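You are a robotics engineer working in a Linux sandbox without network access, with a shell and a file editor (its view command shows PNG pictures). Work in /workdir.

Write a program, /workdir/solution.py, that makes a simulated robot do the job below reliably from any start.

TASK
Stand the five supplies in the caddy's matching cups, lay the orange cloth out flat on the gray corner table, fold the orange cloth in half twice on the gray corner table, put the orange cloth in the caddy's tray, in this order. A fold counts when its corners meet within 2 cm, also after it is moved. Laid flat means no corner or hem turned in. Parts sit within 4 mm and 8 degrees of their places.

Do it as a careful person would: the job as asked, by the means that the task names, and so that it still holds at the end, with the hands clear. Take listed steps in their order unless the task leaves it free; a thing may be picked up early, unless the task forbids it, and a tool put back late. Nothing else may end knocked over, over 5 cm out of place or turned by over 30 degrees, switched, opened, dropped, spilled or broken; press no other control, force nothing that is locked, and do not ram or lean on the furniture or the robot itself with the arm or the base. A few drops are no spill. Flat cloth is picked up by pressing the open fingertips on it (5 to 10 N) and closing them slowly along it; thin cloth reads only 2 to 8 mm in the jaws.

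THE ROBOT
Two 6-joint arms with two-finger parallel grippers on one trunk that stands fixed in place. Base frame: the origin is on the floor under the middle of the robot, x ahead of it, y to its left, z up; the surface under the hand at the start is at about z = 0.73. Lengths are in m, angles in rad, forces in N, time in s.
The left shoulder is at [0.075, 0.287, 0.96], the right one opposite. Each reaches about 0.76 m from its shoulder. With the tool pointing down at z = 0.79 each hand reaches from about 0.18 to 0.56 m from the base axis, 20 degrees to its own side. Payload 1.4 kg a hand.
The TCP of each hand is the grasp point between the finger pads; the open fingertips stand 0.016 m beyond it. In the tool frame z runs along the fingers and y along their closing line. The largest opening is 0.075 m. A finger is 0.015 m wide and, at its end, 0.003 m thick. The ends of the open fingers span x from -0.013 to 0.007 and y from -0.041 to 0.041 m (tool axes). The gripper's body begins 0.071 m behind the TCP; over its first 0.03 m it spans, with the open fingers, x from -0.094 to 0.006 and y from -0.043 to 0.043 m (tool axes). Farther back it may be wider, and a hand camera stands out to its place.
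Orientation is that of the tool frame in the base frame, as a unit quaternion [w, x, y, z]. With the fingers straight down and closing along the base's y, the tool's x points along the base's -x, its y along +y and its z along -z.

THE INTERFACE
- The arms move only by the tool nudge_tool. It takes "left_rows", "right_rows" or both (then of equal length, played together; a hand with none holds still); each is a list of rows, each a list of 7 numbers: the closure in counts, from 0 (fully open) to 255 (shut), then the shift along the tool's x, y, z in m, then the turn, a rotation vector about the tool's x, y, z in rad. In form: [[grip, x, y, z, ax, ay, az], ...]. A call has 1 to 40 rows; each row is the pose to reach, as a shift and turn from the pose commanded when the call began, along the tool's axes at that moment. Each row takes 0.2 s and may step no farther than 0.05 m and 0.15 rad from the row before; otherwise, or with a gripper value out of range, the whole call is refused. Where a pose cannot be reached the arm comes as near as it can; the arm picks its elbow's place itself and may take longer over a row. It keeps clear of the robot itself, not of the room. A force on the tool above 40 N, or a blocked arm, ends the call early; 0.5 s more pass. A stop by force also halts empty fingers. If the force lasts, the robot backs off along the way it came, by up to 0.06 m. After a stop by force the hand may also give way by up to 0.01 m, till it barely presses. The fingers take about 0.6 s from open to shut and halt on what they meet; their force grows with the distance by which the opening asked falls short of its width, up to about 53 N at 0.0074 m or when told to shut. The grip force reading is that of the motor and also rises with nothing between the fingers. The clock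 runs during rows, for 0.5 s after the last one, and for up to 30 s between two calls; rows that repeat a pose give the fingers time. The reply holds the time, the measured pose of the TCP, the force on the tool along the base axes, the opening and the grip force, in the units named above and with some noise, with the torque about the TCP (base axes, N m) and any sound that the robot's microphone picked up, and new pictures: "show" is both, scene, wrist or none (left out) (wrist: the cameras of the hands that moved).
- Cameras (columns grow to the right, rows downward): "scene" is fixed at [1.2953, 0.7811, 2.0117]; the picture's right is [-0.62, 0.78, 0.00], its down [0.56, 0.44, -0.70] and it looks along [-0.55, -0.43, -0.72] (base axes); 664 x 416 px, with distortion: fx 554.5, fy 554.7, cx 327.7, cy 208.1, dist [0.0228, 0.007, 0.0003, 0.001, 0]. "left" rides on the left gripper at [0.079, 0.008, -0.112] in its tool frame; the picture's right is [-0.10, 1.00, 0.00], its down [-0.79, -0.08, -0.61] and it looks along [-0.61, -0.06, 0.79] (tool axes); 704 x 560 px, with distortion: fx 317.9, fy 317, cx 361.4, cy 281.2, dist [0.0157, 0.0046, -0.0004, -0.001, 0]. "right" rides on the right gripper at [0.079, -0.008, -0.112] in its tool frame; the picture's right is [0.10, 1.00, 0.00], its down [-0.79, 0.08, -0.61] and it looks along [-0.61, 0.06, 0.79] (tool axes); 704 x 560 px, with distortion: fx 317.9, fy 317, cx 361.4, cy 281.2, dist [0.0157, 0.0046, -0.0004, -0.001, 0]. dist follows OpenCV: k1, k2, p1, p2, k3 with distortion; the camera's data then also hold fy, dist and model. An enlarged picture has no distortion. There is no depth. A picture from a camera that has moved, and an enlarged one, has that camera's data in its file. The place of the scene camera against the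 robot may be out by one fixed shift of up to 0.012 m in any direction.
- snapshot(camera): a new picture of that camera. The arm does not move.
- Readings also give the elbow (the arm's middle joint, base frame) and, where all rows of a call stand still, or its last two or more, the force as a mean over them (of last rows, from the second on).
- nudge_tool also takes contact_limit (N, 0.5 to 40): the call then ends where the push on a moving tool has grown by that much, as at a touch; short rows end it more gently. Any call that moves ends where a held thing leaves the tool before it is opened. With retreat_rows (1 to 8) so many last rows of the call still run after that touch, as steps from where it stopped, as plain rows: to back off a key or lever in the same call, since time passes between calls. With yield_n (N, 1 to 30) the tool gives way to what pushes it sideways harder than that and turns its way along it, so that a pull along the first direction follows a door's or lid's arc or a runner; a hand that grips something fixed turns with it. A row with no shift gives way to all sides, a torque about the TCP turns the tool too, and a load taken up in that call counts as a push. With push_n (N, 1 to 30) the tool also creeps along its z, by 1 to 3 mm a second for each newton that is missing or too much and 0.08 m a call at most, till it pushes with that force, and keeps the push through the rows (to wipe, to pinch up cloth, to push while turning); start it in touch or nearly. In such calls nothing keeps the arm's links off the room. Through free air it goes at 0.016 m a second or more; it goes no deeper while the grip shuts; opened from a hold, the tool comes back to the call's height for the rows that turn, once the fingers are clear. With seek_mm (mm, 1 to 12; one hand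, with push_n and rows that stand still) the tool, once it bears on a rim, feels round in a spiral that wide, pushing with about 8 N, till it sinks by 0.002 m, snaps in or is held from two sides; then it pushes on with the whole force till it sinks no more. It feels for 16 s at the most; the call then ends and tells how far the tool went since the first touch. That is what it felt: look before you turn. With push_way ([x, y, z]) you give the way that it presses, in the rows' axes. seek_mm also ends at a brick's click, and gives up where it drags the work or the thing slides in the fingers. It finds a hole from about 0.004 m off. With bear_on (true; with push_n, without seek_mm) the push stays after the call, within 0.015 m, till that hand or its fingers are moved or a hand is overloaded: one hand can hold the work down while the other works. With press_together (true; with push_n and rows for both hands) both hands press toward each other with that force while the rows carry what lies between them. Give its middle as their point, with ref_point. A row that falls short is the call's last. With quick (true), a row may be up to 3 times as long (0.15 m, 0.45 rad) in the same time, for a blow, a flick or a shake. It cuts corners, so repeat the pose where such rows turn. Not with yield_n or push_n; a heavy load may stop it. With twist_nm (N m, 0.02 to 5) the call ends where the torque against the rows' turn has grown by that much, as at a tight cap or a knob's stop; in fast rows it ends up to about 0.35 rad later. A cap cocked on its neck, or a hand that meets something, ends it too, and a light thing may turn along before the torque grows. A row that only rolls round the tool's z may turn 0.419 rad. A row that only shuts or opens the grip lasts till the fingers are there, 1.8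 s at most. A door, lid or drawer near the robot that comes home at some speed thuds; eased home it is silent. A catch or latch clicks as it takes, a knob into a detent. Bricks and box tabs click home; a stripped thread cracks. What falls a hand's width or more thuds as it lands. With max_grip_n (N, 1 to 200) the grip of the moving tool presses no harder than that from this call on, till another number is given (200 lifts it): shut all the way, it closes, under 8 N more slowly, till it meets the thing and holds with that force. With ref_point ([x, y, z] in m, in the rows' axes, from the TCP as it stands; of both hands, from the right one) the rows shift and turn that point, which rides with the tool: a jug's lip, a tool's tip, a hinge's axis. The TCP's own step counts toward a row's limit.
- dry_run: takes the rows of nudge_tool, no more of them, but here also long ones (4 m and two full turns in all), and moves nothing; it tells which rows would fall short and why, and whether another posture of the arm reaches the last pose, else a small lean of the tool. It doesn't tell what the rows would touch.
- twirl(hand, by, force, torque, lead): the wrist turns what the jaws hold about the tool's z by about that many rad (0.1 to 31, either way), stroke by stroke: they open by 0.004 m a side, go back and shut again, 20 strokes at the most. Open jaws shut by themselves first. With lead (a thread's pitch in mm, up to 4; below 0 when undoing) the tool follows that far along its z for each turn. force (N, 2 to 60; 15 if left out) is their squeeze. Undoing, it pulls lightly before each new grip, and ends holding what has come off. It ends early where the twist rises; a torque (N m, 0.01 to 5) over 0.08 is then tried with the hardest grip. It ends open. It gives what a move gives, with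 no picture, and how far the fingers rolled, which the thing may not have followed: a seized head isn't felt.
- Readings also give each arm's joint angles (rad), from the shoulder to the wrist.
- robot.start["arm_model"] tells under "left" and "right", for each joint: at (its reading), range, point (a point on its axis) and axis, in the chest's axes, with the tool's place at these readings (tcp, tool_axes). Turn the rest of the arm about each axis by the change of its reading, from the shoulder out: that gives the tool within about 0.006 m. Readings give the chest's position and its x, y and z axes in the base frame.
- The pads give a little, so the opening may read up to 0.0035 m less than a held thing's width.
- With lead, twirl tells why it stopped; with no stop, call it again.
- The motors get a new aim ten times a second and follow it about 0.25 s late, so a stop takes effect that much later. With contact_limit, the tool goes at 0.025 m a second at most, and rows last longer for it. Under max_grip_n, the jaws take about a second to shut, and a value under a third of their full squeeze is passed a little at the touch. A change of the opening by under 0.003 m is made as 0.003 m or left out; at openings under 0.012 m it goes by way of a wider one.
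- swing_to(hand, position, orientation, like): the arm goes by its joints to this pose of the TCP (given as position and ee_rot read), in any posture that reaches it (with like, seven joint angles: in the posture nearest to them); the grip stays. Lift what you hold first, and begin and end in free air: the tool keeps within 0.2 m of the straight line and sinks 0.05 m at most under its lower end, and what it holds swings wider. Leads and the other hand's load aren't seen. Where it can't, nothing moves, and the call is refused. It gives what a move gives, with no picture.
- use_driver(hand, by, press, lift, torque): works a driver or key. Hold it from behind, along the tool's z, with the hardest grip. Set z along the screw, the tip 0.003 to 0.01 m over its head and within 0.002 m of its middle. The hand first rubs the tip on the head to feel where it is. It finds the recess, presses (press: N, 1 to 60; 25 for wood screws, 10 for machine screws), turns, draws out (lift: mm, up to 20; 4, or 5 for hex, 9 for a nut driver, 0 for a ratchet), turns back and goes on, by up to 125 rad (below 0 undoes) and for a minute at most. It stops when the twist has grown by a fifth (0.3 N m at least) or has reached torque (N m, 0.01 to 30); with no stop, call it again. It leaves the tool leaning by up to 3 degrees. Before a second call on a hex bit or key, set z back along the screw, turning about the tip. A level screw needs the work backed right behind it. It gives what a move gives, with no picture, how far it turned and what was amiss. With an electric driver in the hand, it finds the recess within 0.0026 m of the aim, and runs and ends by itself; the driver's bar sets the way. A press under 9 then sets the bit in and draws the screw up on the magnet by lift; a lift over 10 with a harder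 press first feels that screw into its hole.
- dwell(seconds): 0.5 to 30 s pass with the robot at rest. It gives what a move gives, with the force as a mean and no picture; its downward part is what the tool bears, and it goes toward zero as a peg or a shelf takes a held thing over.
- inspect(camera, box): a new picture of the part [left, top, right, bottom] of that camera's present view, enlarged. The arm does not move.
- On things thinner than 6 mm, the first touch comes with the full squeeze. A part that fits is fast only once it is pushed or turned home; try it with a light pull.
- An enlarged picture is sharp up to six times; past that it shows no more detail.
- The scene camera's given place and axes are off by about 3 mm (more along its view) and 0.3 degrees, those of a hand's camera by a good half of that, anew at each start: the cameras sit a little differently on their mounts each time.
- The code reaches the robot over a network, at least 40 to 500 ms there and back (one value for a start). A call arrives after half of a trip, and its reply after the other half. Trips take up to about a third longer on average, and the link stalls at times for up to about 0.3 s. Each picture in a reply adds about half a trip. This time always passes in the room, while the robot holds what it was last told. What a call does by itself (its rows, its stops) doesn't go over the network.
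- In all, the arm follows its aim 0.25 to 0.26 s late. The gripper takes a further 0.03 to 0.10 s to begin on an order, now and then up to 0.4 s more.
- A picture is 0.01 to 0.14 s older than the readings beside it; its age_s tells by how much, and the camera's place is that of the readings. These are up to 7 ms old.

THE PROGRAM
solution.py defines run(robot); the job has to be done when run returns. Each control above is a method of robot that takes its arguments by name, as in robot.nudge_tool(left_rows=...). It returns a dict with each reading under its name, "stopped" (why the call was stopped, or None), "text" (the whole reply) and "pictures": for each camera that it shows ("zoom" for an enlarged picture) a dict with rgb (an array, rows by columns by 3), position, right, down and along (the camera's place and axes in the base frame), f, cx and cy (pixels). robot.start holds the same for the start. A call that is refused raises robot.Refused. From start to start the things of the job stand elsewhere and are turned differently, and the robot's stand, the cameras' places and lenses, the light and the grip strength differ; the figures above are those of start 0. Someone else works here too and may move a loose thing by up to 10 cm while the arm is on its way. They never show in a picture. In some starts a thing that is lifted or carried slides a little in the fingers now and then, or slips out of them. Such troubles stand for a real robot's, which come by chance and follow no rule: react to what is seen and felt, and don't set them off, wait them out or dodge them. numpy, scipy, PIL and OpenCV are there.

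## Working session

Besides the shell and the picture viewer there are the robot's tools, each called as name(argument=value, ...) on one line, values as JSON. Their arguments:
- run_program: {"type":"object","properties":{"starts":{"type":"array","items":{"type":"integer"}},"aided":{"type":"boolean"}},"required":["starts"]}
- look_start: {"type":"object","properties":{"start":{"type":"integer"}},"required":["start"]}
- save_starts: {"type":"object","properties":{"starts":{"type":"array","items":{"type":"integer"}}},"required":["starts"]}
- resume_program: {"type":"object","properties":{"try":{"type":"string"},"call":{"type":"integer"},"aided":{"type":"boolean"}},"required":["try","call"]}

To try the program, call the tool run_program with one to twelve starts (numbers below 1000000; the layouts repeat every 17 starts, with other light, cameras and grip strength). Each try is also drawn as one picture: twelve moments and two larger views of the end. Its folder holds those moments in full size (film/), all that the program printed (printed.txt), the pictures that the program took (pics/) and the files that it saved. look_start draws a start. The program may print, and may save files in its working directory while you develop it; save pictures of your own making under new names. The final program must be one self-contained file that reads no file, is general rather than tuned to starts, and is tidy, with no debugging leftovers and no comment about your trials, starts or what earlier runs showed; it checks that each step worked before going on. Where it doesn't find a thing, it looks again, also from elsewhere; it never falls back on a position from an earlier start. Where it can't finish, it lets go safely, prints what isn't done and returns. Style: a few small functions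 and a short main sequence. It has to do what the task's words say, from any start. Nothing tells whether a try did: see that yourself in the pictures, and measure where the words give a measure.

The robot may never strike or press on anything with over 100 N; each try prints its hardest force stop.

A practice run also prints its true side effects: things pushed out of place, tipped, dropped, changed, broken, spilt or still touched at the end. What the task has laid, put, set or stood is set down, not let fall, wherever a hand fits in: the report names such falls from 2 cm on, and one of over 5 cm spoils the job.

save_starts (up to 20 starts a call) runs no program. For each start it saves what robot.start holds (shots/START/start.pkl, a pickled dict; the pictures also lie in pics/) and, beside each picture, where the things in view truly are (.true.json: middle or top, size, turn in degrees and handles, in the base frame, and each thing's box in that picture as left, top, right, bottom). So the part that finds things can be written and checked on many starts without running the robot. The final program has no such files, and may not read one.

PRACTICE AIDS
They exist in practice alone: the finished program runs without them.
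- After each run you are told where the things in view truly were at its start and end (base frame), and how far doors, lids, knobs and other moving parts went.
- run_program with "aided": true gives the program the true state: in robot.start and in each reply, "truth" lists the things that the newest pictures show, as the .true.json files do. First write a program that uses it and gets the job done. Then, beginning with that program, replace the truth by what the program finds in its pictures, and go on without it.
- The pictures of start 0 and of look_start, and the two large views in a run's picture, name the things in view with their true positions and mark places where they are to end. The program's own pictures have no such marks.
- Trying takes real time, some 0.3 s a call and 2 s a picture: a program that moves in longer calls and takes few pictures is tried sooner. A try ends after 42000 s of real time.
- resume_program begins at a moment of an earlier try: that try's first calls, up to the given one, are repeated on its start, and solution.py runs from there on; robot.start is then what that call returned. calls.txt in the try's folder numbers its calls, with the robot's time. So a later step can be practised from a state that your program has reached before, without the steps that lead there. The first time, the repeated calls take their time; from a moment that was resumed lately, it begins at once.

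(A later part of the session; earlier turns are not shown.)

```bash
cd /workdir; cat src/e_see.py src/f_cloth.py; cat dev/exp15.py; cat dev/dbg.py; cat dev/sup.py
```

```text
# ---------------------------------------------------------------- seeing the cloth

CLOTH_CELL = .002


def orange_at(view, points):
    """Whether the view shows cloth at the points; it looks paler the more aslant it is seen."""
    return sample(view.colour('orange'), view.project(points)) > .1 + .45 * unit(view.eye - points)[..., 2]


class Outline:
    """The cloth as the views show it from above. Its corners go round from the near right one to the near left one."""

    def __init__(self, views, z=TABLE + .002):
        grid = plane(z, CLOTH_CELL, (.1, -.45), (.9, .8))
        seen = sum(sample(view.free, view.project(grid)) for view in views)
        orange = sum(orange_at(view, grid) * 1. for view in views) > .49 * np.maximum(seen, 1)
        _, labels, stats, _ = cv2.connectedComponentsWithStats(cv2.erode(np.uint8(orange), np.ones((5, 5))))
        mask = orange & (cv2.dilate(np.uint8(labels == 1 + np.argmax(np.r_[stats[1:, 4], 0])), np.ones((9, 9))) > 0)
        self.points, self.area = grid[mask], mask.sum() * CLOTH_CELL ** 2
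        self.whole = self.area > .003 and (seen[cv2.dilate(np.uint8(mask), np.ones((5, 5))) > 0] > 0).all()
        if self.area > .003:
            middle, _, angle = cv2.minAreaRect(np.float32(self.points[:, :2]))
            self.middle, self.yaw = level(middle, z), np.radians((angle + 45) % 90 - 45)
            self.corners = np.array([self.points[np.argmax(self.points @ way(self.yaw + k * np.pi / 4))] for k in (-3, -1, 1, 3)])
            self.inner = grid[cv2.distanceTransform(np.uint8(mask), cv2.DIST_L2, 5) * CLOTH_CELL > .045]
            self.sides = norm(np.roll(self.corners, -1, 0) - self.corners)


def see_cloth(rig, point):
    """Looks down at the cloth with the left hand, from more places if need be, till all its outline has been seen."""
    arm, views = rig.left, []
    arm.opening = 0
    for swing, shift in (-.9, 0), (.3, 0), (-.6, -.15), (0, .1), (-1.2, 0), (0, -.3):
        aim = level(point, TABLE) + [0, shift, 0]
        heading = heading_of(aim - arm.shoulder)
        if visit(rig, arm, (look_at(aim, heading + swing * less, tilt, distance, .42)
                            for distance in (.45, .4) for less in (1, .6) for tilt in (.1, .3, -.1, .5, .7))):
            views.append(rig.look(arm))
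            cloth = Outline(views)
            if cloth.whole:
                return cloth
            if cloth.area > .003:
                point = cloth.points.mean(0) - [0, shift, 0]
    raise Failed('the cloth was not found')


def corner_in(view, near, outward):
    """The cloth's corner that points `outward` near the given point, as this view shows it; or None."""
    grid = level(near, 0) + plane(TABLE + .003, .001, (-.05, -.05), (.05, .05))
    points = grid[cv2.morphologyEx(np.uint8(orange_at(view, grid)), cv2.MORPH_OPEN, np.ones((3, 3))) > 0]
    if len(points) < 100:
        return None
    corner = points[np.argsort(points @ outward)[-4:]].mean(0)
    clear = sample(view.free, view.project(corner + .002 * outward)[None])[0] and abs(corner - near)[:2].max() < .047
    return corner if clear else None


# ---------------------------------------------------------------- handling the cloth

SIDE = .302
INSET = .012
FACING = .6


def fingertip(pose):
    return pose[0] + pose[1] @ [np.clip(-.05 * pose[1][2, 0] - .004, -.013, .005), 0, FINGERTIP]


def tip_at(point, axes, height=0.):
    """The pose that has the fingertips so far above this point of the table."""
    return level(point, TABLE + height) - fingertip((0, axes)), axes


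def stance(room, arm, point, heading, tilt, height=0., twist=.45):
    """The pose with the fingertips over the point that is clear and in reach, with as little more twist and tilt as may be."""
    options = itertools.product(np.arange(-8, 9) * .15, np.arange(0, .86 + 1.5 * height - tilt, .07))
    for swing, more in sorted(options, key=lambda option: abs(option[0]) + .8 * option[1]):
        pose = tip_at(point, hand_axes(heading + swing, tilt + more), height)
        x, _, z = pose[0] + pose[1] @ CAMERA
        if abs(swing) < twist + .01 and (x > .205 or z > .9) and room.gap(pose) > .008:
            if arm.reaches(raised(pose, .01)):
                return pose
    raise Failed('the cloth is out of reach')


def slide_path(rig, cloth, middle, yaw):
    """The left hand's poses that drag the cloth to this place, from a spot where friction also turns it aright."""
    arm, room, shift, spin = rig.left, Room(rig, FULL_OPENING), level(middle - cloth.middle, 0), yaw - cloth.yaw
    pull, offsets = turn(-spin / 2 * UP) @ unit(shift), cloth.inner - cloth.middle
    aside = np.clip(norm(cloth.points - cloth.middle).mean() ** 2 * spin / norm(shift), -.1, .1)
    for less, lead in (1, .07), (1, 0), (.6, 0), (.3, -.05), (0, .1):
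        offset = offsets[np.argmin(abs(offsets @ np.cross(pull, UP) - less * aside) + .3 * abs(offsets @ pull - lead))]
        heading, path = heading_of(cloth.middle + offset + shift / 2 - arm.shoulder) - spin / 2, []
        with contextlib.suppress(Failed):
            for share in np.linspace(0, 1.05, 5):
                chord = share * np.sinc(share * spin / 2 / np.pi) / np.sinc(spin / 2 / np.pi) * turn((share - 1) * spin / 2 * UP) @ shift
                path.append(stance(room, arm, cloth.middle + chord + turn(share * spin * UP) @ offset, heading + share * spin, 0))
            return path
    raise Failed('the cloth is out of reach')


def slide(rig, cloth, middle, yaw):
    """Drags the cloth to this place under the left hand's open fingertips."""
    arm, path = rig.left, slide_path(rig, cloth, middle, yaw)
    arm.opening = FULL_OPENING
    rig.move({arm: arm.route(raised(path[0], .02), TABLE + .12)})
    rig.settle({arm: raised(path[0], .006)}, .004, 2)
    rig.move({arm: path[:1]}, step=.004)
    pressing = dict(push_n=5, push_way=(-UP @ arm.pose[1]).tolist())
    rig.play({arm: [arm.reading] * 4}, **pressing)
    rig.move({arm: [raised(pose, fingertip(arm.pose)[2] - TABLE) for pose in path[1:]]}, step=.012, **pressing)
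    rig.move({arm: [raised(arm.pose, .03), arm.leaned(raised(arm.pose, .1))]}, step=.02)


class Hold:
    """Hands on a line across the cloth: in line if there is room for that, else leaning toward each other."""

    def __init__(self, rig, arms, spots, heading):
        self.rig, self.arms, self.room = rig, arms, Room(rig, .04)
        self.spots, self.heading, self.span = spots, heading, norm(spots[-1] - spots[0])
        self.styles = ((0, 0),) if len(arms) == 1 else ((0, .3), (0, .1)) if self.span > .2 else ((0, FACING), (np.pi, FACING))

    def poses(self, points, heading, height, twist):
        return [stance(self.room, arm, point, heading + back, tilt, height, twist)
                for arm, point, (back, tilt) in zip(self.arms, points, self.styles)]

    def carrying(self, middle, heading, height):
        half = max(self.span / 2 - .002, 0) * way(heading)
        return self.poses((middle - half, middle + half), heading, height, 1.2)

    def move(self, stops, **options):
        return self.rig.move(dict(zip(self.arms, map(list, zip(*stops)))), **options)

    def approach(self):
        """Brings the open hands near the spots, drawn back along the fingers."""
        self.axes = [axes for _, axes in self.poses(self.spots, self.heading, 0, .45)]
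        for arm in self.arms:
            arm.opening = .04
        near = [spot - .08 * axes[:, 2] for spot, axes in zip(self.spots, self.axes)]
        self.move([self.poses(near, self.heading, height, 1.2) for height in (.19, .07)], step=.04)

    def edges(self, lengths):
        """For each hand, the corners that it sees at these distances before and behind its spot."""
        ahead, found = way(self.heading - np.pi / 2), []
        for arm, spot, out in zip(self.arms, self.spots, (-way(self.heading), way(self.heading))):
            view = self.rig.look(arm)
            found.append([corner_in(view, spot + INSET * out + length * ahead, unit(out + np.sign(length) * ahead)) for length in lengths])
        return found

    def pinch(self, opening, force):
        """Presses the open fingertips on the spots, closes them slowly and lifts a little."""
        rig = self.rig
        above = lambda height: [tip_at(spot, axes, height) for spot, axes in zip(self.spots, self.axes)]
        for arm in self.arms:
            arm.opening = opening
        self.move([above(.025), above(.012)], step=.02)
        rig.settle(dict(zip(self.arms, above(.009))), .0025, 4)
        self.move([above(0)], step=.004)
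        rig.press(self.arms, force)
        rig.set_fingers(self.arms, 0, int(opening / .005), max_grip_n=200)
        rig.set_fingers(self.arms, 0, 2)
        rig.press(self.arms, -force)
        self.move([[tip_at(fingertip(arm.pose), axes, .03) for arm, axes in zip(self.arms, self.axes)]], step=.012)

    def lay(self, end, heading, onward, run_up, floor=0., length=.147):
        """Lifts the cloth till it hangs and trails it down, toward `onward`, so that the hands come to rest round `end`."""
        middle, start, hang = np.mean(self.spots, 0), end - (length + run_up) * onward, length + .033 + 5 * floor
        stops = [self.carrying(middle, self.heading, height) for height in (hang / 2, hang)]
        stops += [self.carrying(middle + share * (start - middle), self.heading + share * (heading - self.heading), hang)
                  for share in (.25, .5, .75, 1, 1)]
        down = [self.carrying(end - share * length * onward, heading, floor + .008 + share * (length - .02)) for share in (1, .57, .14, 0)]
        self.move(stops, step=.025)
        self.move(down, step=.015)
        self.rig.settle(dict(zip(self.arms, self.carrying(end, heading, floor + .005))), .004, 1)

    def release(self, shift):
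        self.rig.set_fingers(self.arms, .025, 4)
        poses = [(arm.pose[0] + shift, arm.pose[1]) for arm in self.arms]
        self.move([[arm.leaned(raised(pose, up)) for arm, pose in zip(self.arms, poses)] for up in (.004, .08)], step=.015)


def caddy_left(rig):
    origin, axes = rig.caddy
    return (origin + box((-PLATE[0], PLATE[0]), (-PLATE[1], PLATE[1]), [0]) @ axes.T)[:, 1].max()
def show_cloth(rig,cloth,name): log(name,'sides',mm(cloth.sides),'mid',mm(cloth.middle[:2]),'yaw %.0f'%np.degrees(cloth.yaw))
_mv=Hold.move
def _m(self,stops,**k):
    st=_mv(self,stops,**k)
    if st: log('MOVE',st[:70])
    return st
Hold.move=_m
def place_cloth(rig,cloth,goal,yaw,within,name):
    for _ in range(2):
        if norm((cloth.middle-goal)[:2])<within and abs(cloth.yaw-yaw)<.17: break
        slide(rig,cloth,goal,yaw); cloth=see_cloth(rig,goal); show_cloth(rig,cloth,name)
    return cloth
def vecs(rig,name,c,rad=.17,n=2):
    t=tr(zoom(rig,c,rad,name),'orange cloth')
    if not t: return log(name,None)
    DBG['C']=C=np.array(t['own_corners']); g=gaps(dict(truth=[t])); W=m1([a.width for a in rig.arms[::-1]])
    if n==1: log(name,[mm(C[i]-C[j]) for i,j in((1,2),(0,3))],'top',mm(t['top_z']-TABLE),W)
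    elif n==2: log(name,'=%d'%max(g),[mm(C[i]-C.mean(0)) for i in(1,2,3,0)],'z',mm(C[:,2].mean()-TABLE),'top',mm(t['top_z']-TABLE),W)
    else: log(name,[mm(C[i]-level(c,TABLE)) for i in(1,2,3,0)],W)
    return C
class Grip(Hold):
    roll=0
    def poses(s,points,heading,height,twist):
        P=super().poses(points,heading,height,twist)
        return [tip_at(p,turn(s.roll*way(heading))@ax,height) for p,(_,ax) in zip(points,P)] if s.roll else P
    def carrying(s,middle,heading,height):
        half=(s.span/2-.0005)*way(heading); return s.poses((middle-half,middle+half),heading,height,1.2)
    def pinch(s,opening,force,closing,rest=0,lift=.04):
        rig=s.rig; above=lambda h:[tip_at(p,ax,h+rest) for p,ax in zip(s.spots,s.axes)]
        for arm in s.arms: arm.opening=opening
        s.move([above(.03),above(.014)],step=.02); rig.settle(dict(zip(s.arms,above(.011))),.0025,4); s.move([above(0)],step=.004); note=[]
        for _ in range(4):
            rig.press(s.arms,force); note.append([round(a.push) for a in s.arms])
            if not _: note.append([mm(fingertip(a.pose)-level(p,TABLE)) for a,p in zip(s.arms,s.spots)])
            r=rig.set_fingers(s.arms,0,max(1,int(s.arms[0].opening/.008)) if closing==200 else 1,max_grip_n=closing)
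            note.append(m1([a.width for a in s.arms]))
            if not r['stopped']: rig.press(s.arms,-force); break
            note.append('STOP')
            for a in s.arms: a.opening=max(a.width-.004,0)
        rig.set_fingers(s.arms,0,2,max_grip_n=200); s.spots=[fingertip(a.pose) for a in s.arms]; s.span=norm((s.spots[0]-s.spots[-1])[:2])
        log(' pinch',*note,m1([a.width for a in s.arms]),'span',mm(s.span))
        s.roll=0; s.room=Room(rig,.025); s.move([s.carrying(np.mean(s.spots,0),s.heading,lift+rest)],step=.012)
    def lay(s,end,heading,onward,run_up,floor,length,name,n):
        rig=s.rig; middle,start,hang=np.mean(s.spots,0),end-(length+run_up)*onward,length+.033+8*floor
        [rig.look(a) for a in s.arms]
        stops=[s.carrying(middle,s.heading,h) for h in(hang/2,hang)]+[s.carrying(middle+t*(start-middle),s.heading+t*(heading-s.heading),hang) for t in(.25,.5,.75,1,1)]
        down=[s.carrying(end-t*length*onward,heading,floor+.008+t*(length-.02)) for t in(1,.57,.14,0)]
        s.move(stops,step=.025); vecs(rig,name+'_hang',level(start,TABLE+.08),.17,n)
        s.move(down,step=.015); rig.settle(dict(zip(s.arms,s.carrying(end,heading,floor+.005))),.004,1); s.ends=[fingertip(a.pose) for a in s.arms]
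def drape(rig,cloth,insets,force,op,closing,end,name,n):
    C=cloth.corners; ahead=unit(C[1]-C[0]+(C[2]-C[3])*(n==1)); v=np.cross(UP,ahead); a=(C[0]+C[1])/2; w=(cloth.sides[1]+cloth.sides[3])/2
    b=(C[2]+C[3])/2 if n==1 else a+w*v
    h=Grip(rig,(rig.right,rig.left),[a+insets[0]*v,b-insets[1]*v],heading_of(v)); h.approach(); note=[]
    for i,arm in enumerate(h.arms):
        view=rig.look(arm); pair,out=((C[3],C[2]),v) if i and n==1 else((C[0],C[1]),-v); e=[corner_in(view,c,unit(out+k*ahead)) for c,k in zip(pair,(-1,1))]
        if e[0] is not None and e[1] is not None: u=unit(e[1]-e[0]); d=((e[0]+e[1])/2-h.spots[i])@u; h.spots[i]=h.spots[i]+d*u; note.append((mm(d),mm(norm(e[0]-e[1]))))
        else: note.append(None)
        h.spots[i]=h.spots[i]-.003*ahead
    log(' centre',*note); h.pinch(op,force,closing); h.lay(end,np.pi/2,way(0),.04,0,.147,name,n); h.release(way(0)*.003); park(rig,*h.arms); vecs(rig,name,end-[.07,0,0],.17,n); return h
def fan(rig,name,c):
    t=tr(zoom(rig,c,.17,name),'orange cloth')
    if not t: return log(name,None) or DBG['fan']
    C=np.array(t['own_corners']); K=np.array(t['corners']); far=K[np.argmax(norm(K-C.mean(0)))]; r=unit(level(C.mean(0)-far,0)); u=np.cross(UP,r); P=np.c_[(C-C.mean(0))@u,(C-C.mean(0))@r,C[:,2]-TABLE][[1,2,3,0]]
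    log(name,'=%d'%max(gaps(dict(truth=[t]))),mm(P),'diag',mm(norm(C.mean(0)-far)),'dir %.0f'%np.degrees(heading_of(r)),'top',mm(t['top_z']-TABLE),t['lies_open'])
    DBG['fan']=level(C.mean(0)+u*(P[:,0].max()+P[:,0].min())/2,TABLE),r; return DBG['fan']
def gather(rig,tip,r,d,force,floor,lift):
    h=Grip(rig,(rig.right,),[tip-d*r],heading_of(-r)); h.room=Room(rig,.06); h.axes=[h.poses(h.spots,h.heading,floor,.45)[0][1]]; rig.right.opening=.075
    rig.move({rig.right:rig.right.route(tip_at(h.spots[0],h.axes[0],.07),TABLE+.17)},step=.045); rig.look(rig.right)
    h.pinch(.075,force,25,floor,lift); return h
def let_go(rig,h):
    rig.set_fingers(h.arms,.04,4); a=h.arms[0]; h.move([[a.leaned(raised(a.pose,up))] for up in(.03,.08)],step=.015); rig.look(a); park(rig,a)
def run_cloth(robot,k):
    rig=begin(robot); R,L=rig.right,rig.left; d=(.014,.022,.03)[k%3]; hang=k//3%2; force=(7,13)[k//6%2]
    for s in rig.supplies: s.done=True
    cloth=see_cloth(rig,[.5,.33]); y0=np.clip(caddy_left(rig)+.085,.09,.155); log('d',mm(d),'hang',hang,'force',force)
    cloth=place_cloth(rig,cloth,np.array([.41,y0+.14,TABLE]),0,.035,'slid'); park(rig,L)
    drape(rig,cloth,(.012,.012),8,.04,(25,200)[k%2],np.array([.42,y0+.135,TABLE]),'fold1',1)
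    cloth=see_cloth(rig,[.35,y0+.135]); goal=np.array([.405,y0+.077,TABLE])
    slide(rig,cloth,goal,np.pi/2); cloth=see_cloth(rig,goal); show_cloth(rig,cloth,'turned')
    if cloth.sides[0]<.2: raise Failed('not turned')
    cloth=place_cloth(rig,cloth,goal,0,.025,'slid'); park(rig,L); vecs(rig,'strip',goal,.17,1); end=np.array([.45,y0+.077,TABLE]); mid=end-[.07,0,0]
    drape(rig,cloth,(.02,.012),13,(.057,.066)[k//2%2],25,end,'fold2',2)
    h=gather(rig,*fan(rig,'fan',mid),d,force,0,.008); vecs(rig,'held',h.spots[0],.1); let_go(rig,h)
    tip,r=fan(rig,'once',mid); h=gather(rig,tip,r,d,force,0,.04); o,a=rig.caddy; at=lambda x,y:o+a@[x,y,0]; p=h.spots[0]; goal=at(.055,-.085); out=unit(a@[1,-1,0])
    if hang:
        start=goal-.19*out; H=heading_of(-out)
        h.move([h.carrying(p-.03*r,h.heading,.12),h.carrying(p-.1*r,h.heading,.25)]+[h.carrying(p+t*(start-p),h.heading+t*(H-h.heading),.26) for t in(.3,.6,1,1)],step=.025); vecs(rig,'hang',level(start,TABLE+.13))
        h.move([h.carrying(goal-t*.19*out,H,FLOOR+.012+t*.18) for t in(1,.6,.2,0)],step=.015)
    else:
        marks=[p,at(-.15,-.04),at(-.107,-.035),at(0,-.025),at(.04,-.05),goal]; marks=[m for m in marks if m is p or (m-p)@a[:,0]>.02]; tail=p-.14*r; stops=[]
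        for m,n in zip(marks,marks[1:]):
            for t in np.linspace(0,1,2+int(norm(n-m)/.04))[1:]:
                q=level(m+t*(n-m),TABLE); tail=q+.14*unit(level(tail-q,0)); stops.append(h.carrying(q,heading_of(tail-q),.045))
        h.move(stops[:-4],step=.015); vecs(rig,'drag',at(-.1,-.035)); h.move(stops[-4:]+[h.carrying(goal,heading_of(tail-q),FLOOR+.01)],step=.012)
    vecs(rig,'down',at(0,-.035)); let_go(rig,h)
    h=gather(rig,*fan(rig,'tray',at(0,-.035)),d,force,FLOOR,.008); let_go(rig,h); fan(rig,'last',at(0,-.035))
def run(robot):
    DBG['cap']=380
    try: run_cloth(robot,START//17)
    except (TimeUp,Failed) as e: print('ended',repr(e))

# ---- dev helpers
import os,pickle,time
np.set_printoptions(suppress=True,precision=3,linewidth=200)
START=int(os.getcwd().split('start')[-1]) if 'start' in os.getcwd() else 0
DBG=dict(n=0)
def tr(r,name): return next((t for t in r.get('truth',[]) if t['name']==name),None)
def zoom(rig,c,rad,name):
    robot=rig.robot
    if 's' not in DBG: DBG['s']=robot.start['pictures']['scene'] if 'scene' in robot.start.get('pictures',{}) else robot.snapshot(camera='scene')['pictures']['scene']
    p=DBG['s']; d=np.array(c)-p['position']; z=d@p['along']; u=np.array([p['f']*(d@p['right'])/z+p['cx'],p['f']*(d@p['down'])/z+p['cy']]); w=rad*p['f']/z
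    H,W=p['rgb'].shape[:2]; u=np.clip(u,[w*1.3,w*.82],[W-1-w*1.3,H-1-w*.82])
    r=robot.inspect(camera='scene',box=[int(b) for b in(u[0]-w*1.3,u[1]-w*.82,u[0]+w*1.3,u[1]+w*.82)])
    DBG['n']+=1; cv2.imwrite('z%02d_%s.jpg'%(DBG['n'],name),r['pictures']['zoom']['rgb'][...,::-1]); return r
def keep(view,name):
    DBG['n']+=1; cv2.imwrite('z%02d_%s.jpg'%(DBG['n'],name),view.rgb[...,::-1])
def gaps(r):
    t=tr(r,'orange cloth')
    if not t: return None
    C=np.array(t['own_corners']); return [int(1e3*norm(C[i]-C[j])) for i,j in((0,1),(2,3),(1,2),(0,3),(0,2),(1,3))]
_call=Rig.play
def _logged(self,tracks,opening=None,**k):
    r=_call(self,tracks,opening,**k); k.update({a.side+'_rows':t for a,t in tracks.items()}); DBG['c']=DBG.get('c',0)+1; DBG['r']=r
    opts={a:(len(b) if a.endswith('rows') else np.round(b,2).tolist() if isinstance(b,list) else b) for a,b in k.items()}
    extra={a:b for a,b in r.items() if not a.startswith(('left','right','chest','stopped in')) and a not in('t','text','truth','pictures','stopped')}
    with open('trace.txt','a') as f:
        print(DBG['c'],r['t'],opts,*[f"| {a.side[0]} {a.pose[0]} q{a.q.round(2)} w{a.width} F{r[a.side+'_wrist_force']}" for a in self.arms if a.side+'_rows' in k],[l for l in r['text'].split('\n') if not l.startswith(('left_','right_','chest','t:','truth')) and 'png' not in l and 'joints allow' not in l and l] or '',file=f)
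    #with open('texts.txt','a') as f: print(DBG['c'],[l for l in r['text'].split('\n') if not l.startswith(('left_','right_','chest','t:','truth'))],'\n',file=f)
    if r['t']>DBG.get('cap',400): raise TimeUp()
    return r
class TimeUp(Exception): pass
Rig.play=_logged
def dump(view,tag,**k):
    d={a:b for a,b in view.__dict__.items() if a not in('maps','free','whole','rgb','arm')}
    with open('views.pkl','ab') as f: pickle.dump(dict(tag=tag,t=DBG['r']['t'],view=d|dict(arm=view.arm.__dict__),jpg=cv2.imencode('.jpg',view.rgb,[cv2.IMWRITE_JPEG_QUALITY,95])[1],whole=cv2.imencode('.png',view.whole)[1],truth=DBG['r'].get('truth'),**k),f)
NAMES=dict(white='alcohol bottle',purple='glue stick',yellow='grease jar',red='needle tube',blue='oil bottle')
mm=lambda v:np.round(np.array(v)*1e3).astype(int).tolist()
m1=lambda v:np.round(np.array(v)*1e3,1).tolist()
def log(*a):
    with open('log.txt','a') as f: print('%.0f'%DBG['r']['t'],*[str(x).replace(', ',',') for x in a],file=f)
def wrap(name,show,owner=None):
    f=getattr(owner,name) if owner else globals()[name]
    def g(*a,**k):
        r=f(*a,**k); log(name,show(r,*a,**k)); return r
    setattr(owner,name,g) if owner else globals().__setitem__(name,g)
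_look=Rig.look
def _l(self,arm):
    v=_look(self,arm); DBG['v']=v; DBG.setdefault('T',{}).update({t['name']:t for t in DBG['r'].get('truth') or []})
    dump(v,'look',state=self.state.copy(),cov=self.cov.copy(),done=[s.done for s in self.supplies],arms=[dict(a.__dict__) for a in self.arms]); return v
Rig.look=_l
_allows=Rig.allows
def _a(self,paths):
    rows={arm.side+'_rows':arm.rows(arm.readings_for(poses)) for arm,poses in paths.items()}
    try: t=self.robot.dry_run(**rows)['text']
    except self.robot.Refused as e: t='fall short refused '+str(e)
    if 'fall short' in t:
        with open('dry.txt','a') as f: print(DBG['r']['t'],[(a.side,len(p),p[-1][0]) for a,p in paths.items()],t[:130].replace('\n',' '),file=f)
    return 'fall short' not in t
Rig.allows=_a

def _reg(r,rig,s,held0,**k):
    held,c=r; place=in_room(twisted(rig.right.pose,c),held); t=DBG['T'].get(s.name); k=DBG['T'].get('green caddy'); o=''
    if t and k:
        C=(level(k['centre'],TABLE),turn(np.radians(k['yaw'])*UP)); o=f"err{mm(place[:3]-s.in_cup(rig.caddy)[:3]-(t['centre']-s.in_cup(C)[:3]))} tilt {np.degrees(np.arccos(place[5])):.0f}/{t['tilt']}"
    return f"{s.colour} held{mm(held[:3])} {np.degrees(np.arctan2(-held[3],-held[5])):.0f} corr{mm(c[:3])} off{mm(place[:3]-s.half*place[3:]-s.in_cup(rig.caddy)[:3]+s.half*UP)} m{DBG['m']} {o}"
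_fit=Supply.fit
def _f(self,*a): r=_fit(self,*a); DBG['m']=r[1].round(1).tolist(); return r
Supply.fit=_f
_steer=Landing.steer
def _s(self,*shifts): _steer(self,*shifts); DBG.setdefault('st',[]).append(('W' if len(shifts[0])==2 else '')+','.join(map(str,mm(self.off)))+'/%.0f'%self.arm.push)
Landing.steer=_s
wrap('aim',lambda r,l,h:(len(DBG.get('st',[])),DBG.pop('st',[0])[-1:]),Landing); wrap('enter',lambda r,l:(bool(r),' '.join(DBG.pop('st',[]))),Landing); wrap('rest',lambda r,l:' '.join(DBG.pop('st',[])),Landing)
wrap('regard',_reg); wrap('take',lambda r,rig,s,g,o:(s.colour,r is not None and mm(r[:3]),rig.right.width)); wrap('put',lambda r,rig,s,h,g,*a:(s.colour,g,bool(s.done)))
wrap('survey',lambda r,rig,*a:[(s.colour,s.place is not None and int(s.place[5]>.9)) for s in rig.supplies if not s.done]); wrap('check_cups',lambda r,rig:[bool(s.done) for s in rig.supplies])
def begin(robot):
    rig=Rig(robot); rig.set_fingers(rig.arms,0); park(rig,*rig.arms)
    for arm in rig.arms: calibrate(rig,arm); park(rig,arm)
    return rig
def run_supplies(robot):
    rig=begin(robot)
    try: stand_supplies(rig)
    except Failed as e: print(e)
    park(rig,rig.right)
```

```bash
cd /workdir; ls runs; ls runs/022* | head -30; cat shots/0/pics/*scene*.true.json | head -120
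```

```text
002_start0
003_start0
004_start7
005_start1
005_start11
005_start2
005_start5
006_start20
006_start3
006_start37
006_start54
006_start71
006_start88
007_start3
008_start3
009_start3
010_start20
010_start3
010_start37
010_start54
010_start71
010_start88
011_start20
011_start3
011_start37
011_start54
011_start71
011_start88
012_start0
013_start10
013_start11
013_start13
013_start14
013_start15
013_start2
013_start3
013_start4
013_start5
013_start6
013_start8
013_start9
014_start0
015_start1
015_start17
015_start22
015_start4
015_start51
015_start67
015_start71
015_start8
016_start1
016_start4
016_start51
016_start67
016_start8
017_start1
017_start104
017_start153
017_start171
017_start195
017_start4
017_start53
017_start79
017_start8
017_start98
018_start1
018_start102
018_start106
018_start122
018_start126
018_start141
018_start165
018_start183
018_start189
018_start4
019_start109
019_start117
019_start25
019_start4
019_start51
019_start56
019_start61
019_start69
019_start72
019_start81
019_start87
019_start97
020_start0
020_start114
020_start132
020_start151
020_start169
020_start179
020_start18
020_start201
020_start36
020_start56
020_start75
020_start95
021_start0
021_start108
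021_start126
021_start144
021_start162
021_start18
021_start180
021_start198
021_start36
021_start54
021_start72
021_start90
022_start0
022_start108
022_start126
022_start144
022_start162
022_start18
022_start180
022_start198
022_start36
022_start54
022_start72
022_start90
runs/022_start0:
calls.txt
dry.txt
film
film.png
log.txt
pics
printed.txt
solution.py
trace.txt
views.pkl
z01_fold1_hang.jpg
z02_fold1.jpg
z03_strip.jpg
z04_fold2_hang.jpg
z05_fold2.jpg
z06_fan.jpg
z07_held.jpg
z08_once.jpg
z09_drag.jpg
z10_down.jpg
z11_tray.jpg
z12_last.jpg

runs/022_start108:
calls.txt
film
film.png
log.txt
pics
{"time_s": 0.0, "things": [{"name": "green caddy", "centre": [0.383, -0.144, 0.742], "size": [0.214, 0.27, 0.024], "yaw": -97.0, "tilt": 0, "foot_top_z": [0.73, 0.754], "box": [228, 163, 333, 240]}, {"name": "alcohol bottle", "centre": [0.412, -0.538, 0.748], "size": [0.036, 0.036, 0.095], "yaw": -1.0, "tilt": 90, "foot_top_z": [0.723, 0.773], "box": [183, 146, 205, 164]}, {"name": "glue stick", "centre": [0.354, -0.466, 0.778], "size": [0.025, 0.025, 0.085], "yaw": -104.0, "tilt": 0, "foot_top_z": [0.736, 0.821], "box": [211, 135, 222, 159]}, {"name": "grease jar", "centre": [0.279, -0.436, 0.758], "size": [0.042, 0.042, 0.045], "yaw": -84.0, "tilt": 0, "foot_top_z": [0.736, 0.781], "box": [232, 136, 245, 152]}, {"name": "needle tube", "centre": [0.349, -0.388, 0.773], "size": [0.016, 0.016, 0.075], "yaw": -84.0, "tilt": 0, "foot_top_z": [0.736, 0.811], "box": [230, 147, 237, 165]}, {"name": "oil bottle", "centre": [0.42, -0.341, 0.771], "size": [0.021, 0.021, 0.07], "yaw": -84.0, "tilt": 0, "foot_top_z": [0.736, 0.806], "box": [225, 164, 233, 182]}, {"name": "orange cloth", "centre": [0.554, 0.382, 0.731], "corners": [[0.387, 0.249, 0.731], [0.689, 0.22, 0.731], [0.709, 0.519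, 0.714], [0.41, 0.551, 0.731]], "top_z": 0.732, "own_corners": [[0.41, 0.551, 0.731], [0.387, 0.249, 0.731], [0.689, 0.22, 0.731], [0.709, 0.519, 0.714]], "lies_open": 1.0, "box": [307, 261, 467, 393]}, {"name": "gray corner table", "top": [0.456, -0.085, 0.73], "size": [1.0, 0.58], "yaw": -90.0}, {"name": "caddy's tray", "top": [0.348, -0.14, 0.734], "size": [0.206, 0.192], "yaw": -97.0}, {"name": "supplies board", "centre": [0.349, -0.388, 0.736], "size": [0.16, 0.23, 0.012], "yaw": -84.0, "tilt": 0, "foot_top_z": [0.73, 0.742], "box": [196, 143, 273, 194]}, {"name": "teal t-shirt", "centre": [0.529, -0.59, 0.772], "corners": [[0.443, -0.692, 0.777], [0.613, -0.693, 0.732], [0.61, -0.511, 0.768], [0.427, -0.523, 0.731]], "top_z": 0.855, "own_corners": [[0.434, -0.6, 0.732], [0.55, -0.577, 0.731], [0.434, -0.664, 0.74], [0.452, -0.527, 0.733]], "lies_open": 0.11, "neck": [0.613, -0.642, 0.74], "box": [120, 134, 193, 183]}]}
```

```bash
cd /workdir
for s in 0 18 36 54 72 90 108 126 144 162 180 198; do k=$((s/17)); echo "== $s op $(( (k/2)%2 ))"; awk '/ strip /{f=1} f{print} / fan /{exit}' runs/022_start$s/log.txt | cut -c1-190; done
```

```text
== 0 op 0
155 strip [[-7,-6,2],[-8,-5,0]] top 14 [25.0,0.0]
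161  centre (-8,296) (6,290)
174  pinch [16,15] [[1,0,0],[2,1,3]] [11.8,2.9] [8.8,2.9] span 106
181 fold2_hang =114 [[22,-29,14],[-18,46,-31],[-23,25,-14],[18,-43,31]] z 32 top 198 [8.8,2.9]
199 fold2 =114 [[25,-41,0],[-19,53,0],[-30,40,0],[25,-53,0]] z 1 top 33 [24.6,25.0]
199 fan =114 [[47,4,1],[-54,-16,1],[-50,1,1],[57,11,1]] diag 180 dir -144 top 33 0.32
== 18 op 0
193 strip [[1,11,2],[0,-4,1]] top 22 [24.6,0.0]
200  centre (1,294) (-12,306)
215  pinch [16,14] [[0,-1,-1],[2,0,2]] [12.2,3.2] [8.9,3.0] span 100
222 fold2_hang =28 [[14,6,-1],[2,-6,-6],[-7,6,-4],[-9,-6,11]] z 51 top 201 [8.9,3.0]
241 fold2 =20 [[5,8,-1],[-4,-5,-1],[-6,7,0],[6,-9,2]] z 2 top 29 [24.6,24.8]
241 fan =20 [[-2,-9,1],[0,6,1],[-9,0,2],[11,2,4]] diag 196 dir -138 top 29 0.28
== 36 op 1
152 strip [[-6,-3,2],[-7,-7,0]] top 14 [25.2,0.0]
158  centre (-4,310) (1,308)
172  pinch [15,17] [[-1,-1,1],[2,0,2]] [11.7,3.1] [8.8,3.1] span 107
178 fold2_hang =73 [[14,10,-2],[18,26,-22],[-11,-11,9],[-21,-25,14]] z 52 top 204 [8.8,3.1]
201 fold2 =54 [[6,1,0],[-2,29,0],[-5,-6,0],[1,-25,0]] z 1 top 29 [25.0,25.0]
201 fan =54 [[3,-5,1],[-23,-19,1],[1,7,1],[19,16,1]] diag 190 dir -138 top 29 0.28
== 54 op 1
155 strip [[-7,-5,2],[-10,-7,0]] top 18 [24.5,0.0]
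161  centre (2,314) (6,298)
174  pinch [16,18] [[2,5,7],[-1,1,3]] [3.7,3.7] [3.4,3.1] span 94
180 fold2_hang =61 [[22,-11,4],[27,6,-17],[-18,5,6],[-30,1,6]] z 48 top 212 [3.4,3.1]
199 fold2 =39 [[20,-6,0],[-15,13,0],[2,3,1],[-6,-10,0]] z 1 top 42 [25.4,25.1]
199 fan =39 [[18,-10,1],[-20,2,1],[-1,-3,2],[3,11,1]] diag 180 dir -135 top 42 0.25
== 72 op 0
184 strip [[2,10,2],[-3,-6,1]] top 17 [25.0,0.0]
192  centre (-2,304) (-4,294)
208  pinch [16,15] [[0,0,3],[-2,1,1]] [12.2,3.4] [9.4,3.1] span 102
217 fold2_hang =81 [[11,11,-10],[11,19,-27],[-15,2,4],[-7,-31,35]] z 46 top 204 [9.4,3.1]
228 MOVE fell short
233 fold2 =295 [[-56,-79,1],[93,131,-3],[-24,94,-3],[-11,-146,4]] z 4 top 71 [24.4,25.2]
233 fan =295 [[13,-96,5],[-20,159,1],[66,72,1],[-58,-134,8]] diag 166 dir 62 top 71 0.41
== 90 op 0
152 strip [[-4,-6,1],[-5,-9,0]] top 15 [25.2,0.0]
159  centre (1,303) (7,299)
173  pinch [12,20] [[-2,-2,2],[0,0,4]] [11.8,3.4] [9.0,3.1] span 105
180 fold2_hang =88 [[16,-27,15],[2,36,-31],[-9,23,-10],[-10,-32,26]] z 34 top 200 [9.0,3.1]
195 fold2 =92 [[18,-42,-3],[-8,45,-3],[-27,38,10],[16,-40,-2]] z 4 top 39 [25.2,25.5]
195 fan =92 [[45,10,1],[-41,-20,1],[-46,0,14],[42,10,2]] diag 186 dir -144 top 39 0.31
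== 108 op 1
149 strip [[-6,-12,0],[-7,-12,0]] top 29 [24.8,0.0]
155  centre (0,298) (2,295)
167  pinch [15,16] [[1,0,1],[-1,0,0]] [11.6,9.9] [8.5,3.1] span 92
174 fold2_hang =88 [[23,-29,21],[-10,36,-29],[-14,23,-10],[1,-30,20]] z 38 top 201 [8.2,3.1]
188 fold2 =127 [[40,-46,0],[-35,56,0],[-24,37,0],[19,-47,0]] z 1 top 33 [25.2,24.5]
188 fan =127 [[61,-7,1],[-66,-3,1],[-44,-2,1],[49,12,1]] diag 182 dir -145 top 33 0.31
== 126 op 1
214 strip [[10,6,1],[9,-9,1]] top 17 [24.9,0.0]
221  centre (0,299) (2,289)
239  pinch [15,11] [[2,-1,1],[2,3,4]] [12.5,3.2] [9.3,2.9] span 86
247 fold2_hang =82 [[4,-14,10],[8,24,-26],[5,24,-12],[-18,-34,27]] z 36 top 203 [9.3,2.9]
263 fold2 =92 [[27,-16,-1],[-32,26,-1],[-27,30,1],[32,-41,-1]] z 2 top 36 [24.9,25.2]
263 fan =92 [[30,-9,1],[-41,6,1],[-41,0,3],[52,4,1]] diag 184 dir -138 top 36 0.29
== 144 op 0
147 strip [[-5,-3,1],[-5,-9,1]] top 13 [25.5,0.0]
153  centre (1,306) (1,303)
167  pinch [16,12] [[2,0,3],[4,3,3]] [11.4,7.2] [8.4,2.7] span 106
174 fold2_hang =95 [[21,-22,11],[-8,37,-29],[-17,24,-11],[4,-40,28]] z 30 top 195 [8.4,2.7]
187 fold2 =117 [[33,-39,0],[-33,54,0],[-23,33,1],[23,-49,0]] z 1 top 29 [24.7,25.1]
187 fan =117 [[51,-6,1],[-63,-3,1],[-40,1,2],[53,8,1]] diag 186 dir -146 top 29 0.31
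== 162 op 0
167 strip [[-1,-1,1],[-2,-7,0]] top 14 [25.3,0.0]
173  centre (1,300) (5,298)
189  pinch [14,18] [[0,-4,-1],[-1,1,2]] [10.6,10.1] [3.7,3.0] span 103
197 fold2_hang =37 [[12,-7,12],[16,1,-9],[-10,14,-8],[-18,-7,5]] z 51 top 202 [3.7,3.0]
214 fold2 =33 [[20,0,0],[-7,6,0],[-13,8,0],[0,-15,0]] z 1 top 40 [25.5,25.3]
214 fan =33 [[15,-13,1],[-9,0,1],[-15,2,1],[10,11,1]] diag 187 dir -131 top 40 0.26
== 180 op 1
162 strip [[-7,-5,2],[-7,-6,1]] top 14 [25.0,0.0]
168  centre (0,307) (3,292)
184  pinch [17,18] [[-2,0,3],[-1,-1,2]] [11.8,11.3] [8.4,2.6] span 104
192 fold2_hang =56 [[2,11,-4],[3,15,-22],[-2,-3,8],[-2,-23,19]] z 44 top 202 [3.4,2.6]
203 MOVE fell short
207 fold2 =54 [[10,17,0],[-31,12,0],[17,1,0],[3,-31,0]] z 1 top 30 [24.5,25.2]
207 fan =54 [[-3,-20,1],[-32,9,1],[13,-12,1],[22,22,1]] diag 181 dir -128 top 30 0.29
== 198 op 1
161 strip [[-7,-5,2],[-7,-5,1]] top 14 [25.2,0.0]
167  centre (-2,306) (2,300)
181  pinch [16,17] [[1,0,2],[1,1,2]] [3.4,8.0] [3.2,3.2] span 99
188 fold2_hang =37 [[10,0,8],[2,12,-10],[-5,6,-9],[-6,-19,9]] z 53 top 208 [3.2,3.2]
207 fold2 =35 [[18,1,0],[-7,15,0],[-14,3,0],[3,-19,0]] z 1 top 27 [25.2,25.6]
207 fan =35 [[12,-13,1],[-16,-6,1],[-12,8,1],[16,11,1]] diag 195 dir -135 top 27 0.29
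```

```bash
cd /workdir; cat dev/load.py dev/w4.py dev/sheet.py dev/y1.py; ls runs/022_start0/pics | tr '\n' ' '
```

```text
import pickle,glob,cv2,numpy as np
def load(f,M):
    out=[]
    with open(f,'rb') as h:
        while True:
            try: e=pickle.load(h)
            except EOFError: break
            a=M.Arm.__new__(M.Arm); a.__dict__=e['view']['arm']; v=M.View.__new__(M.View); v.__dict__=e['view']; v.arm=a; e['view']=v; out.append(e)
            if 'jpg' in e: v.rgb=cv2.imdecode(e.pop('jpg'),1); v.whole=cv2.imdecode(e.pop('whole'),0); v.maps={}; v.free=v.without([]).free
            if 'whole' not in v.__dict__: v.whole=np.uint8(v.rgb.max(2)>0); v.hand=[v.pixels(p) for p in M.hand_parts(a.width)[:5]]
    return out
NAMES=dict(white='alcohol bottle',purple='glue stick',yellow='grease jar',red='needle tube',blue='oil bottle')
def truth(es):
    T={}
    for e in es: T.update({t['name']:t for t in e['truth'] or []})
    return T
import sys; sys.path[:0]=['dev']
import prog as M; from prog import *; from load import *
ims=[]
for a in sys.argv[2:]:
    d,t0,t1=a.split(':'); es=[e for e in load(f'runs/{d}/views.pkl',M) if float(t0)<=e['t']<=float(t1)]
    for e in es:
        v=e['view']; im=v.rgb.copy(); t=next((t for t in e['truth'] or [] if t['name']=='orange cloth'),None)
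        if t:
            for i,p in enumerate(v.project(np.array(t['own_corners']))): cv2.circle(im,tuple(np.clip(p,-999,2000).round().astype(int).tolist()),4,[(255,0,255),(0,255,0),(0,0,255),(0,255,255)][i],1)
        im=im[40:340,170:560].copy(); cv2.putText(im,f"{d[9:]} {v.arm.side[0]} {e['t']:.0f}",(3,14),0,.5,(255,255,0),1); ims.append(im)
n=int(sys.argv[1]); ims+=[ims[0]*0]*(-len(ims)%n); im=np.vstack([np.hstack(ims[i:i+n]) for i in range(0,len(ims),n)]); s=min(1,1400/im.shape[1])
cv2.imwrite('dev/s1.png',cv2.resize(im,None,fx=s,fy=s,interpolation=cv2.INTER_AREA)[...,::-1])
import sys,cv2,numpy as np
def sheet(files,out,cols=3,scale=1.0,labels=None):
    ims=[cv2.imread(f) if isinstance(f,str) else f for f in files]
    ims=[cv2.resize(i,None,fx=scale,fy=scale,interpolation=cv2.INTER_AREA if scale<1 else cv2.INTER_CUBIC) for i in ims]
    h=max(i.shape[0] for i in ims);w=max(i.shape[1] for i in ims)
    rows=(len(ims)+cols-1)//cols
    o=np.zeros((rows*h,cols*w,3),np.uint8)
    for k,i in enumerate(ims):
        i=i.copy()
        lab=labels[k] if labels else (files[k] if isinstance(files[k],str) else str(k))
        cv2.putText(i,lab[-40:],(4,14),0,0.45,(0,0,0),3);cv2.putText(i,lab[-40:],(4,14),0,0.45,(0,255,255),1)
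        o[k//cols*h:k//cols*h+i.shape[0],k%cols*w:k%cols*w+i.shape[1]]=i
    cv2.imwrite(out,o)
if __name__=='__main__':
    sheet(sys.argv[4:],sys.argv[1],int(sys.argv[2]),float(sys.argv[3]))
import pickle,re,sys,numpy as np
for s in (0,18,36,54,72,90,108,126,144,162,180,198):
    d=f'runs/021_start{s}/'; V=[]; f=open(d+'views.pkl','rb')
    while 1:
        try: v=pickle.load(f); V.append((v['t'],[t for t in v['truth'] or [] if 'cloth' in t['name']]))
        except EOFError: break
    T=[l for l in open(d+'trace.txt') if 'max_grip_n' in l]; L=open(d+'trace.txt').read().split('\n'); out=[]; last=-99
    for l in T:
        t=float(l.split()[1])
        if t-last<25: continue
        last=t; p=L[int(l.split()[0])-2]; P=[np.array(list(map(float,x.split()))) for x in re.findall(r'\| [lr] \[([^\]]*)\]',p)]
        C=np.array([v for v in V if v[0]<t and v[1]][-1][1][0]['own_corners'])
        if len(out)==0: a=(C[2]+C[3]-C[0]-C[1]); a/=np.linalg.norm(a); out.append([round(1e3*(P[1]-(C[1]+C[2])/2)@a),round(1e3*(P[0]-(C[0]+C[3])/2)@a)])
        elif len(out)==1: a=(C[0]+C[3]-C[2]-C[1]); a/=np.linalg.norm(a); n=np.cross([0,0,1],a); out.append([[round(1e3*(q-C.mean(0))@u) for u in(a,n)] for q in P[::-1]])
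    print(s,out)
000_left.json 000_left.png 000_right.json 000_right.png 000_scene.json 000_scene.png 006_left.json 006_left.png 010_left.json 010_left.png 014_left.json 014_left.png 017_left.json 017_left.png 023_right.json 023_right.png 026_right.json 026_right.png 030_right.json 030_right.png 036_right.json 036_right.png 041_left.json 041_left.png 045_left.json 045_left.png 057_left.json 057_left.png 060_left.json 060_left.png 064_right.json 064_right.png 066_left.json 066_left.png 080_right.json 080_right.png 081_left.json 081_left.png 084_zoom.json 084_zoom.png 093_zoom.json 093_zoom.png 096_left.json 096_left.png 100_left.json 100_left.png 111_left.json 111_left.png 114_left.json 114_left.png 116_zoom.json 116_zoom.png 119_right.json 119_right.png 120_left.json 120_left.png 132_right.json 132_right.png 133_left.json 133_left.png 136_zoom.json 136_zoom.png 143_zoom.json 143_zoom.png 144_zoom.json 144_zoom.png 147_right.json 147_right.png 157_zoom.json 157_zoom.png 160_right.json 160_right.png 162_zoom.json 162_zoom.png 165_right.json 165_right.png 179_zoom.json 179_zoom.png 181_zoom.json 181_zoom.png 185_right.json 185_right.png 187_zoom.json 187_zoom.png 189_right.json 189_right.png 200_right.json 200_right.png 203_zoom.json 203_zoom.png 
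```

```bash
cd /workdir; python dev/w4.py 4 022_start0:174:178 022_start18:215:219 022_start54:174:178 022_start108:167:171 022_start162:189:193 022_start198:181:185 022_start144:167:171 022_start90:173:177
```

```text
(no output)
```

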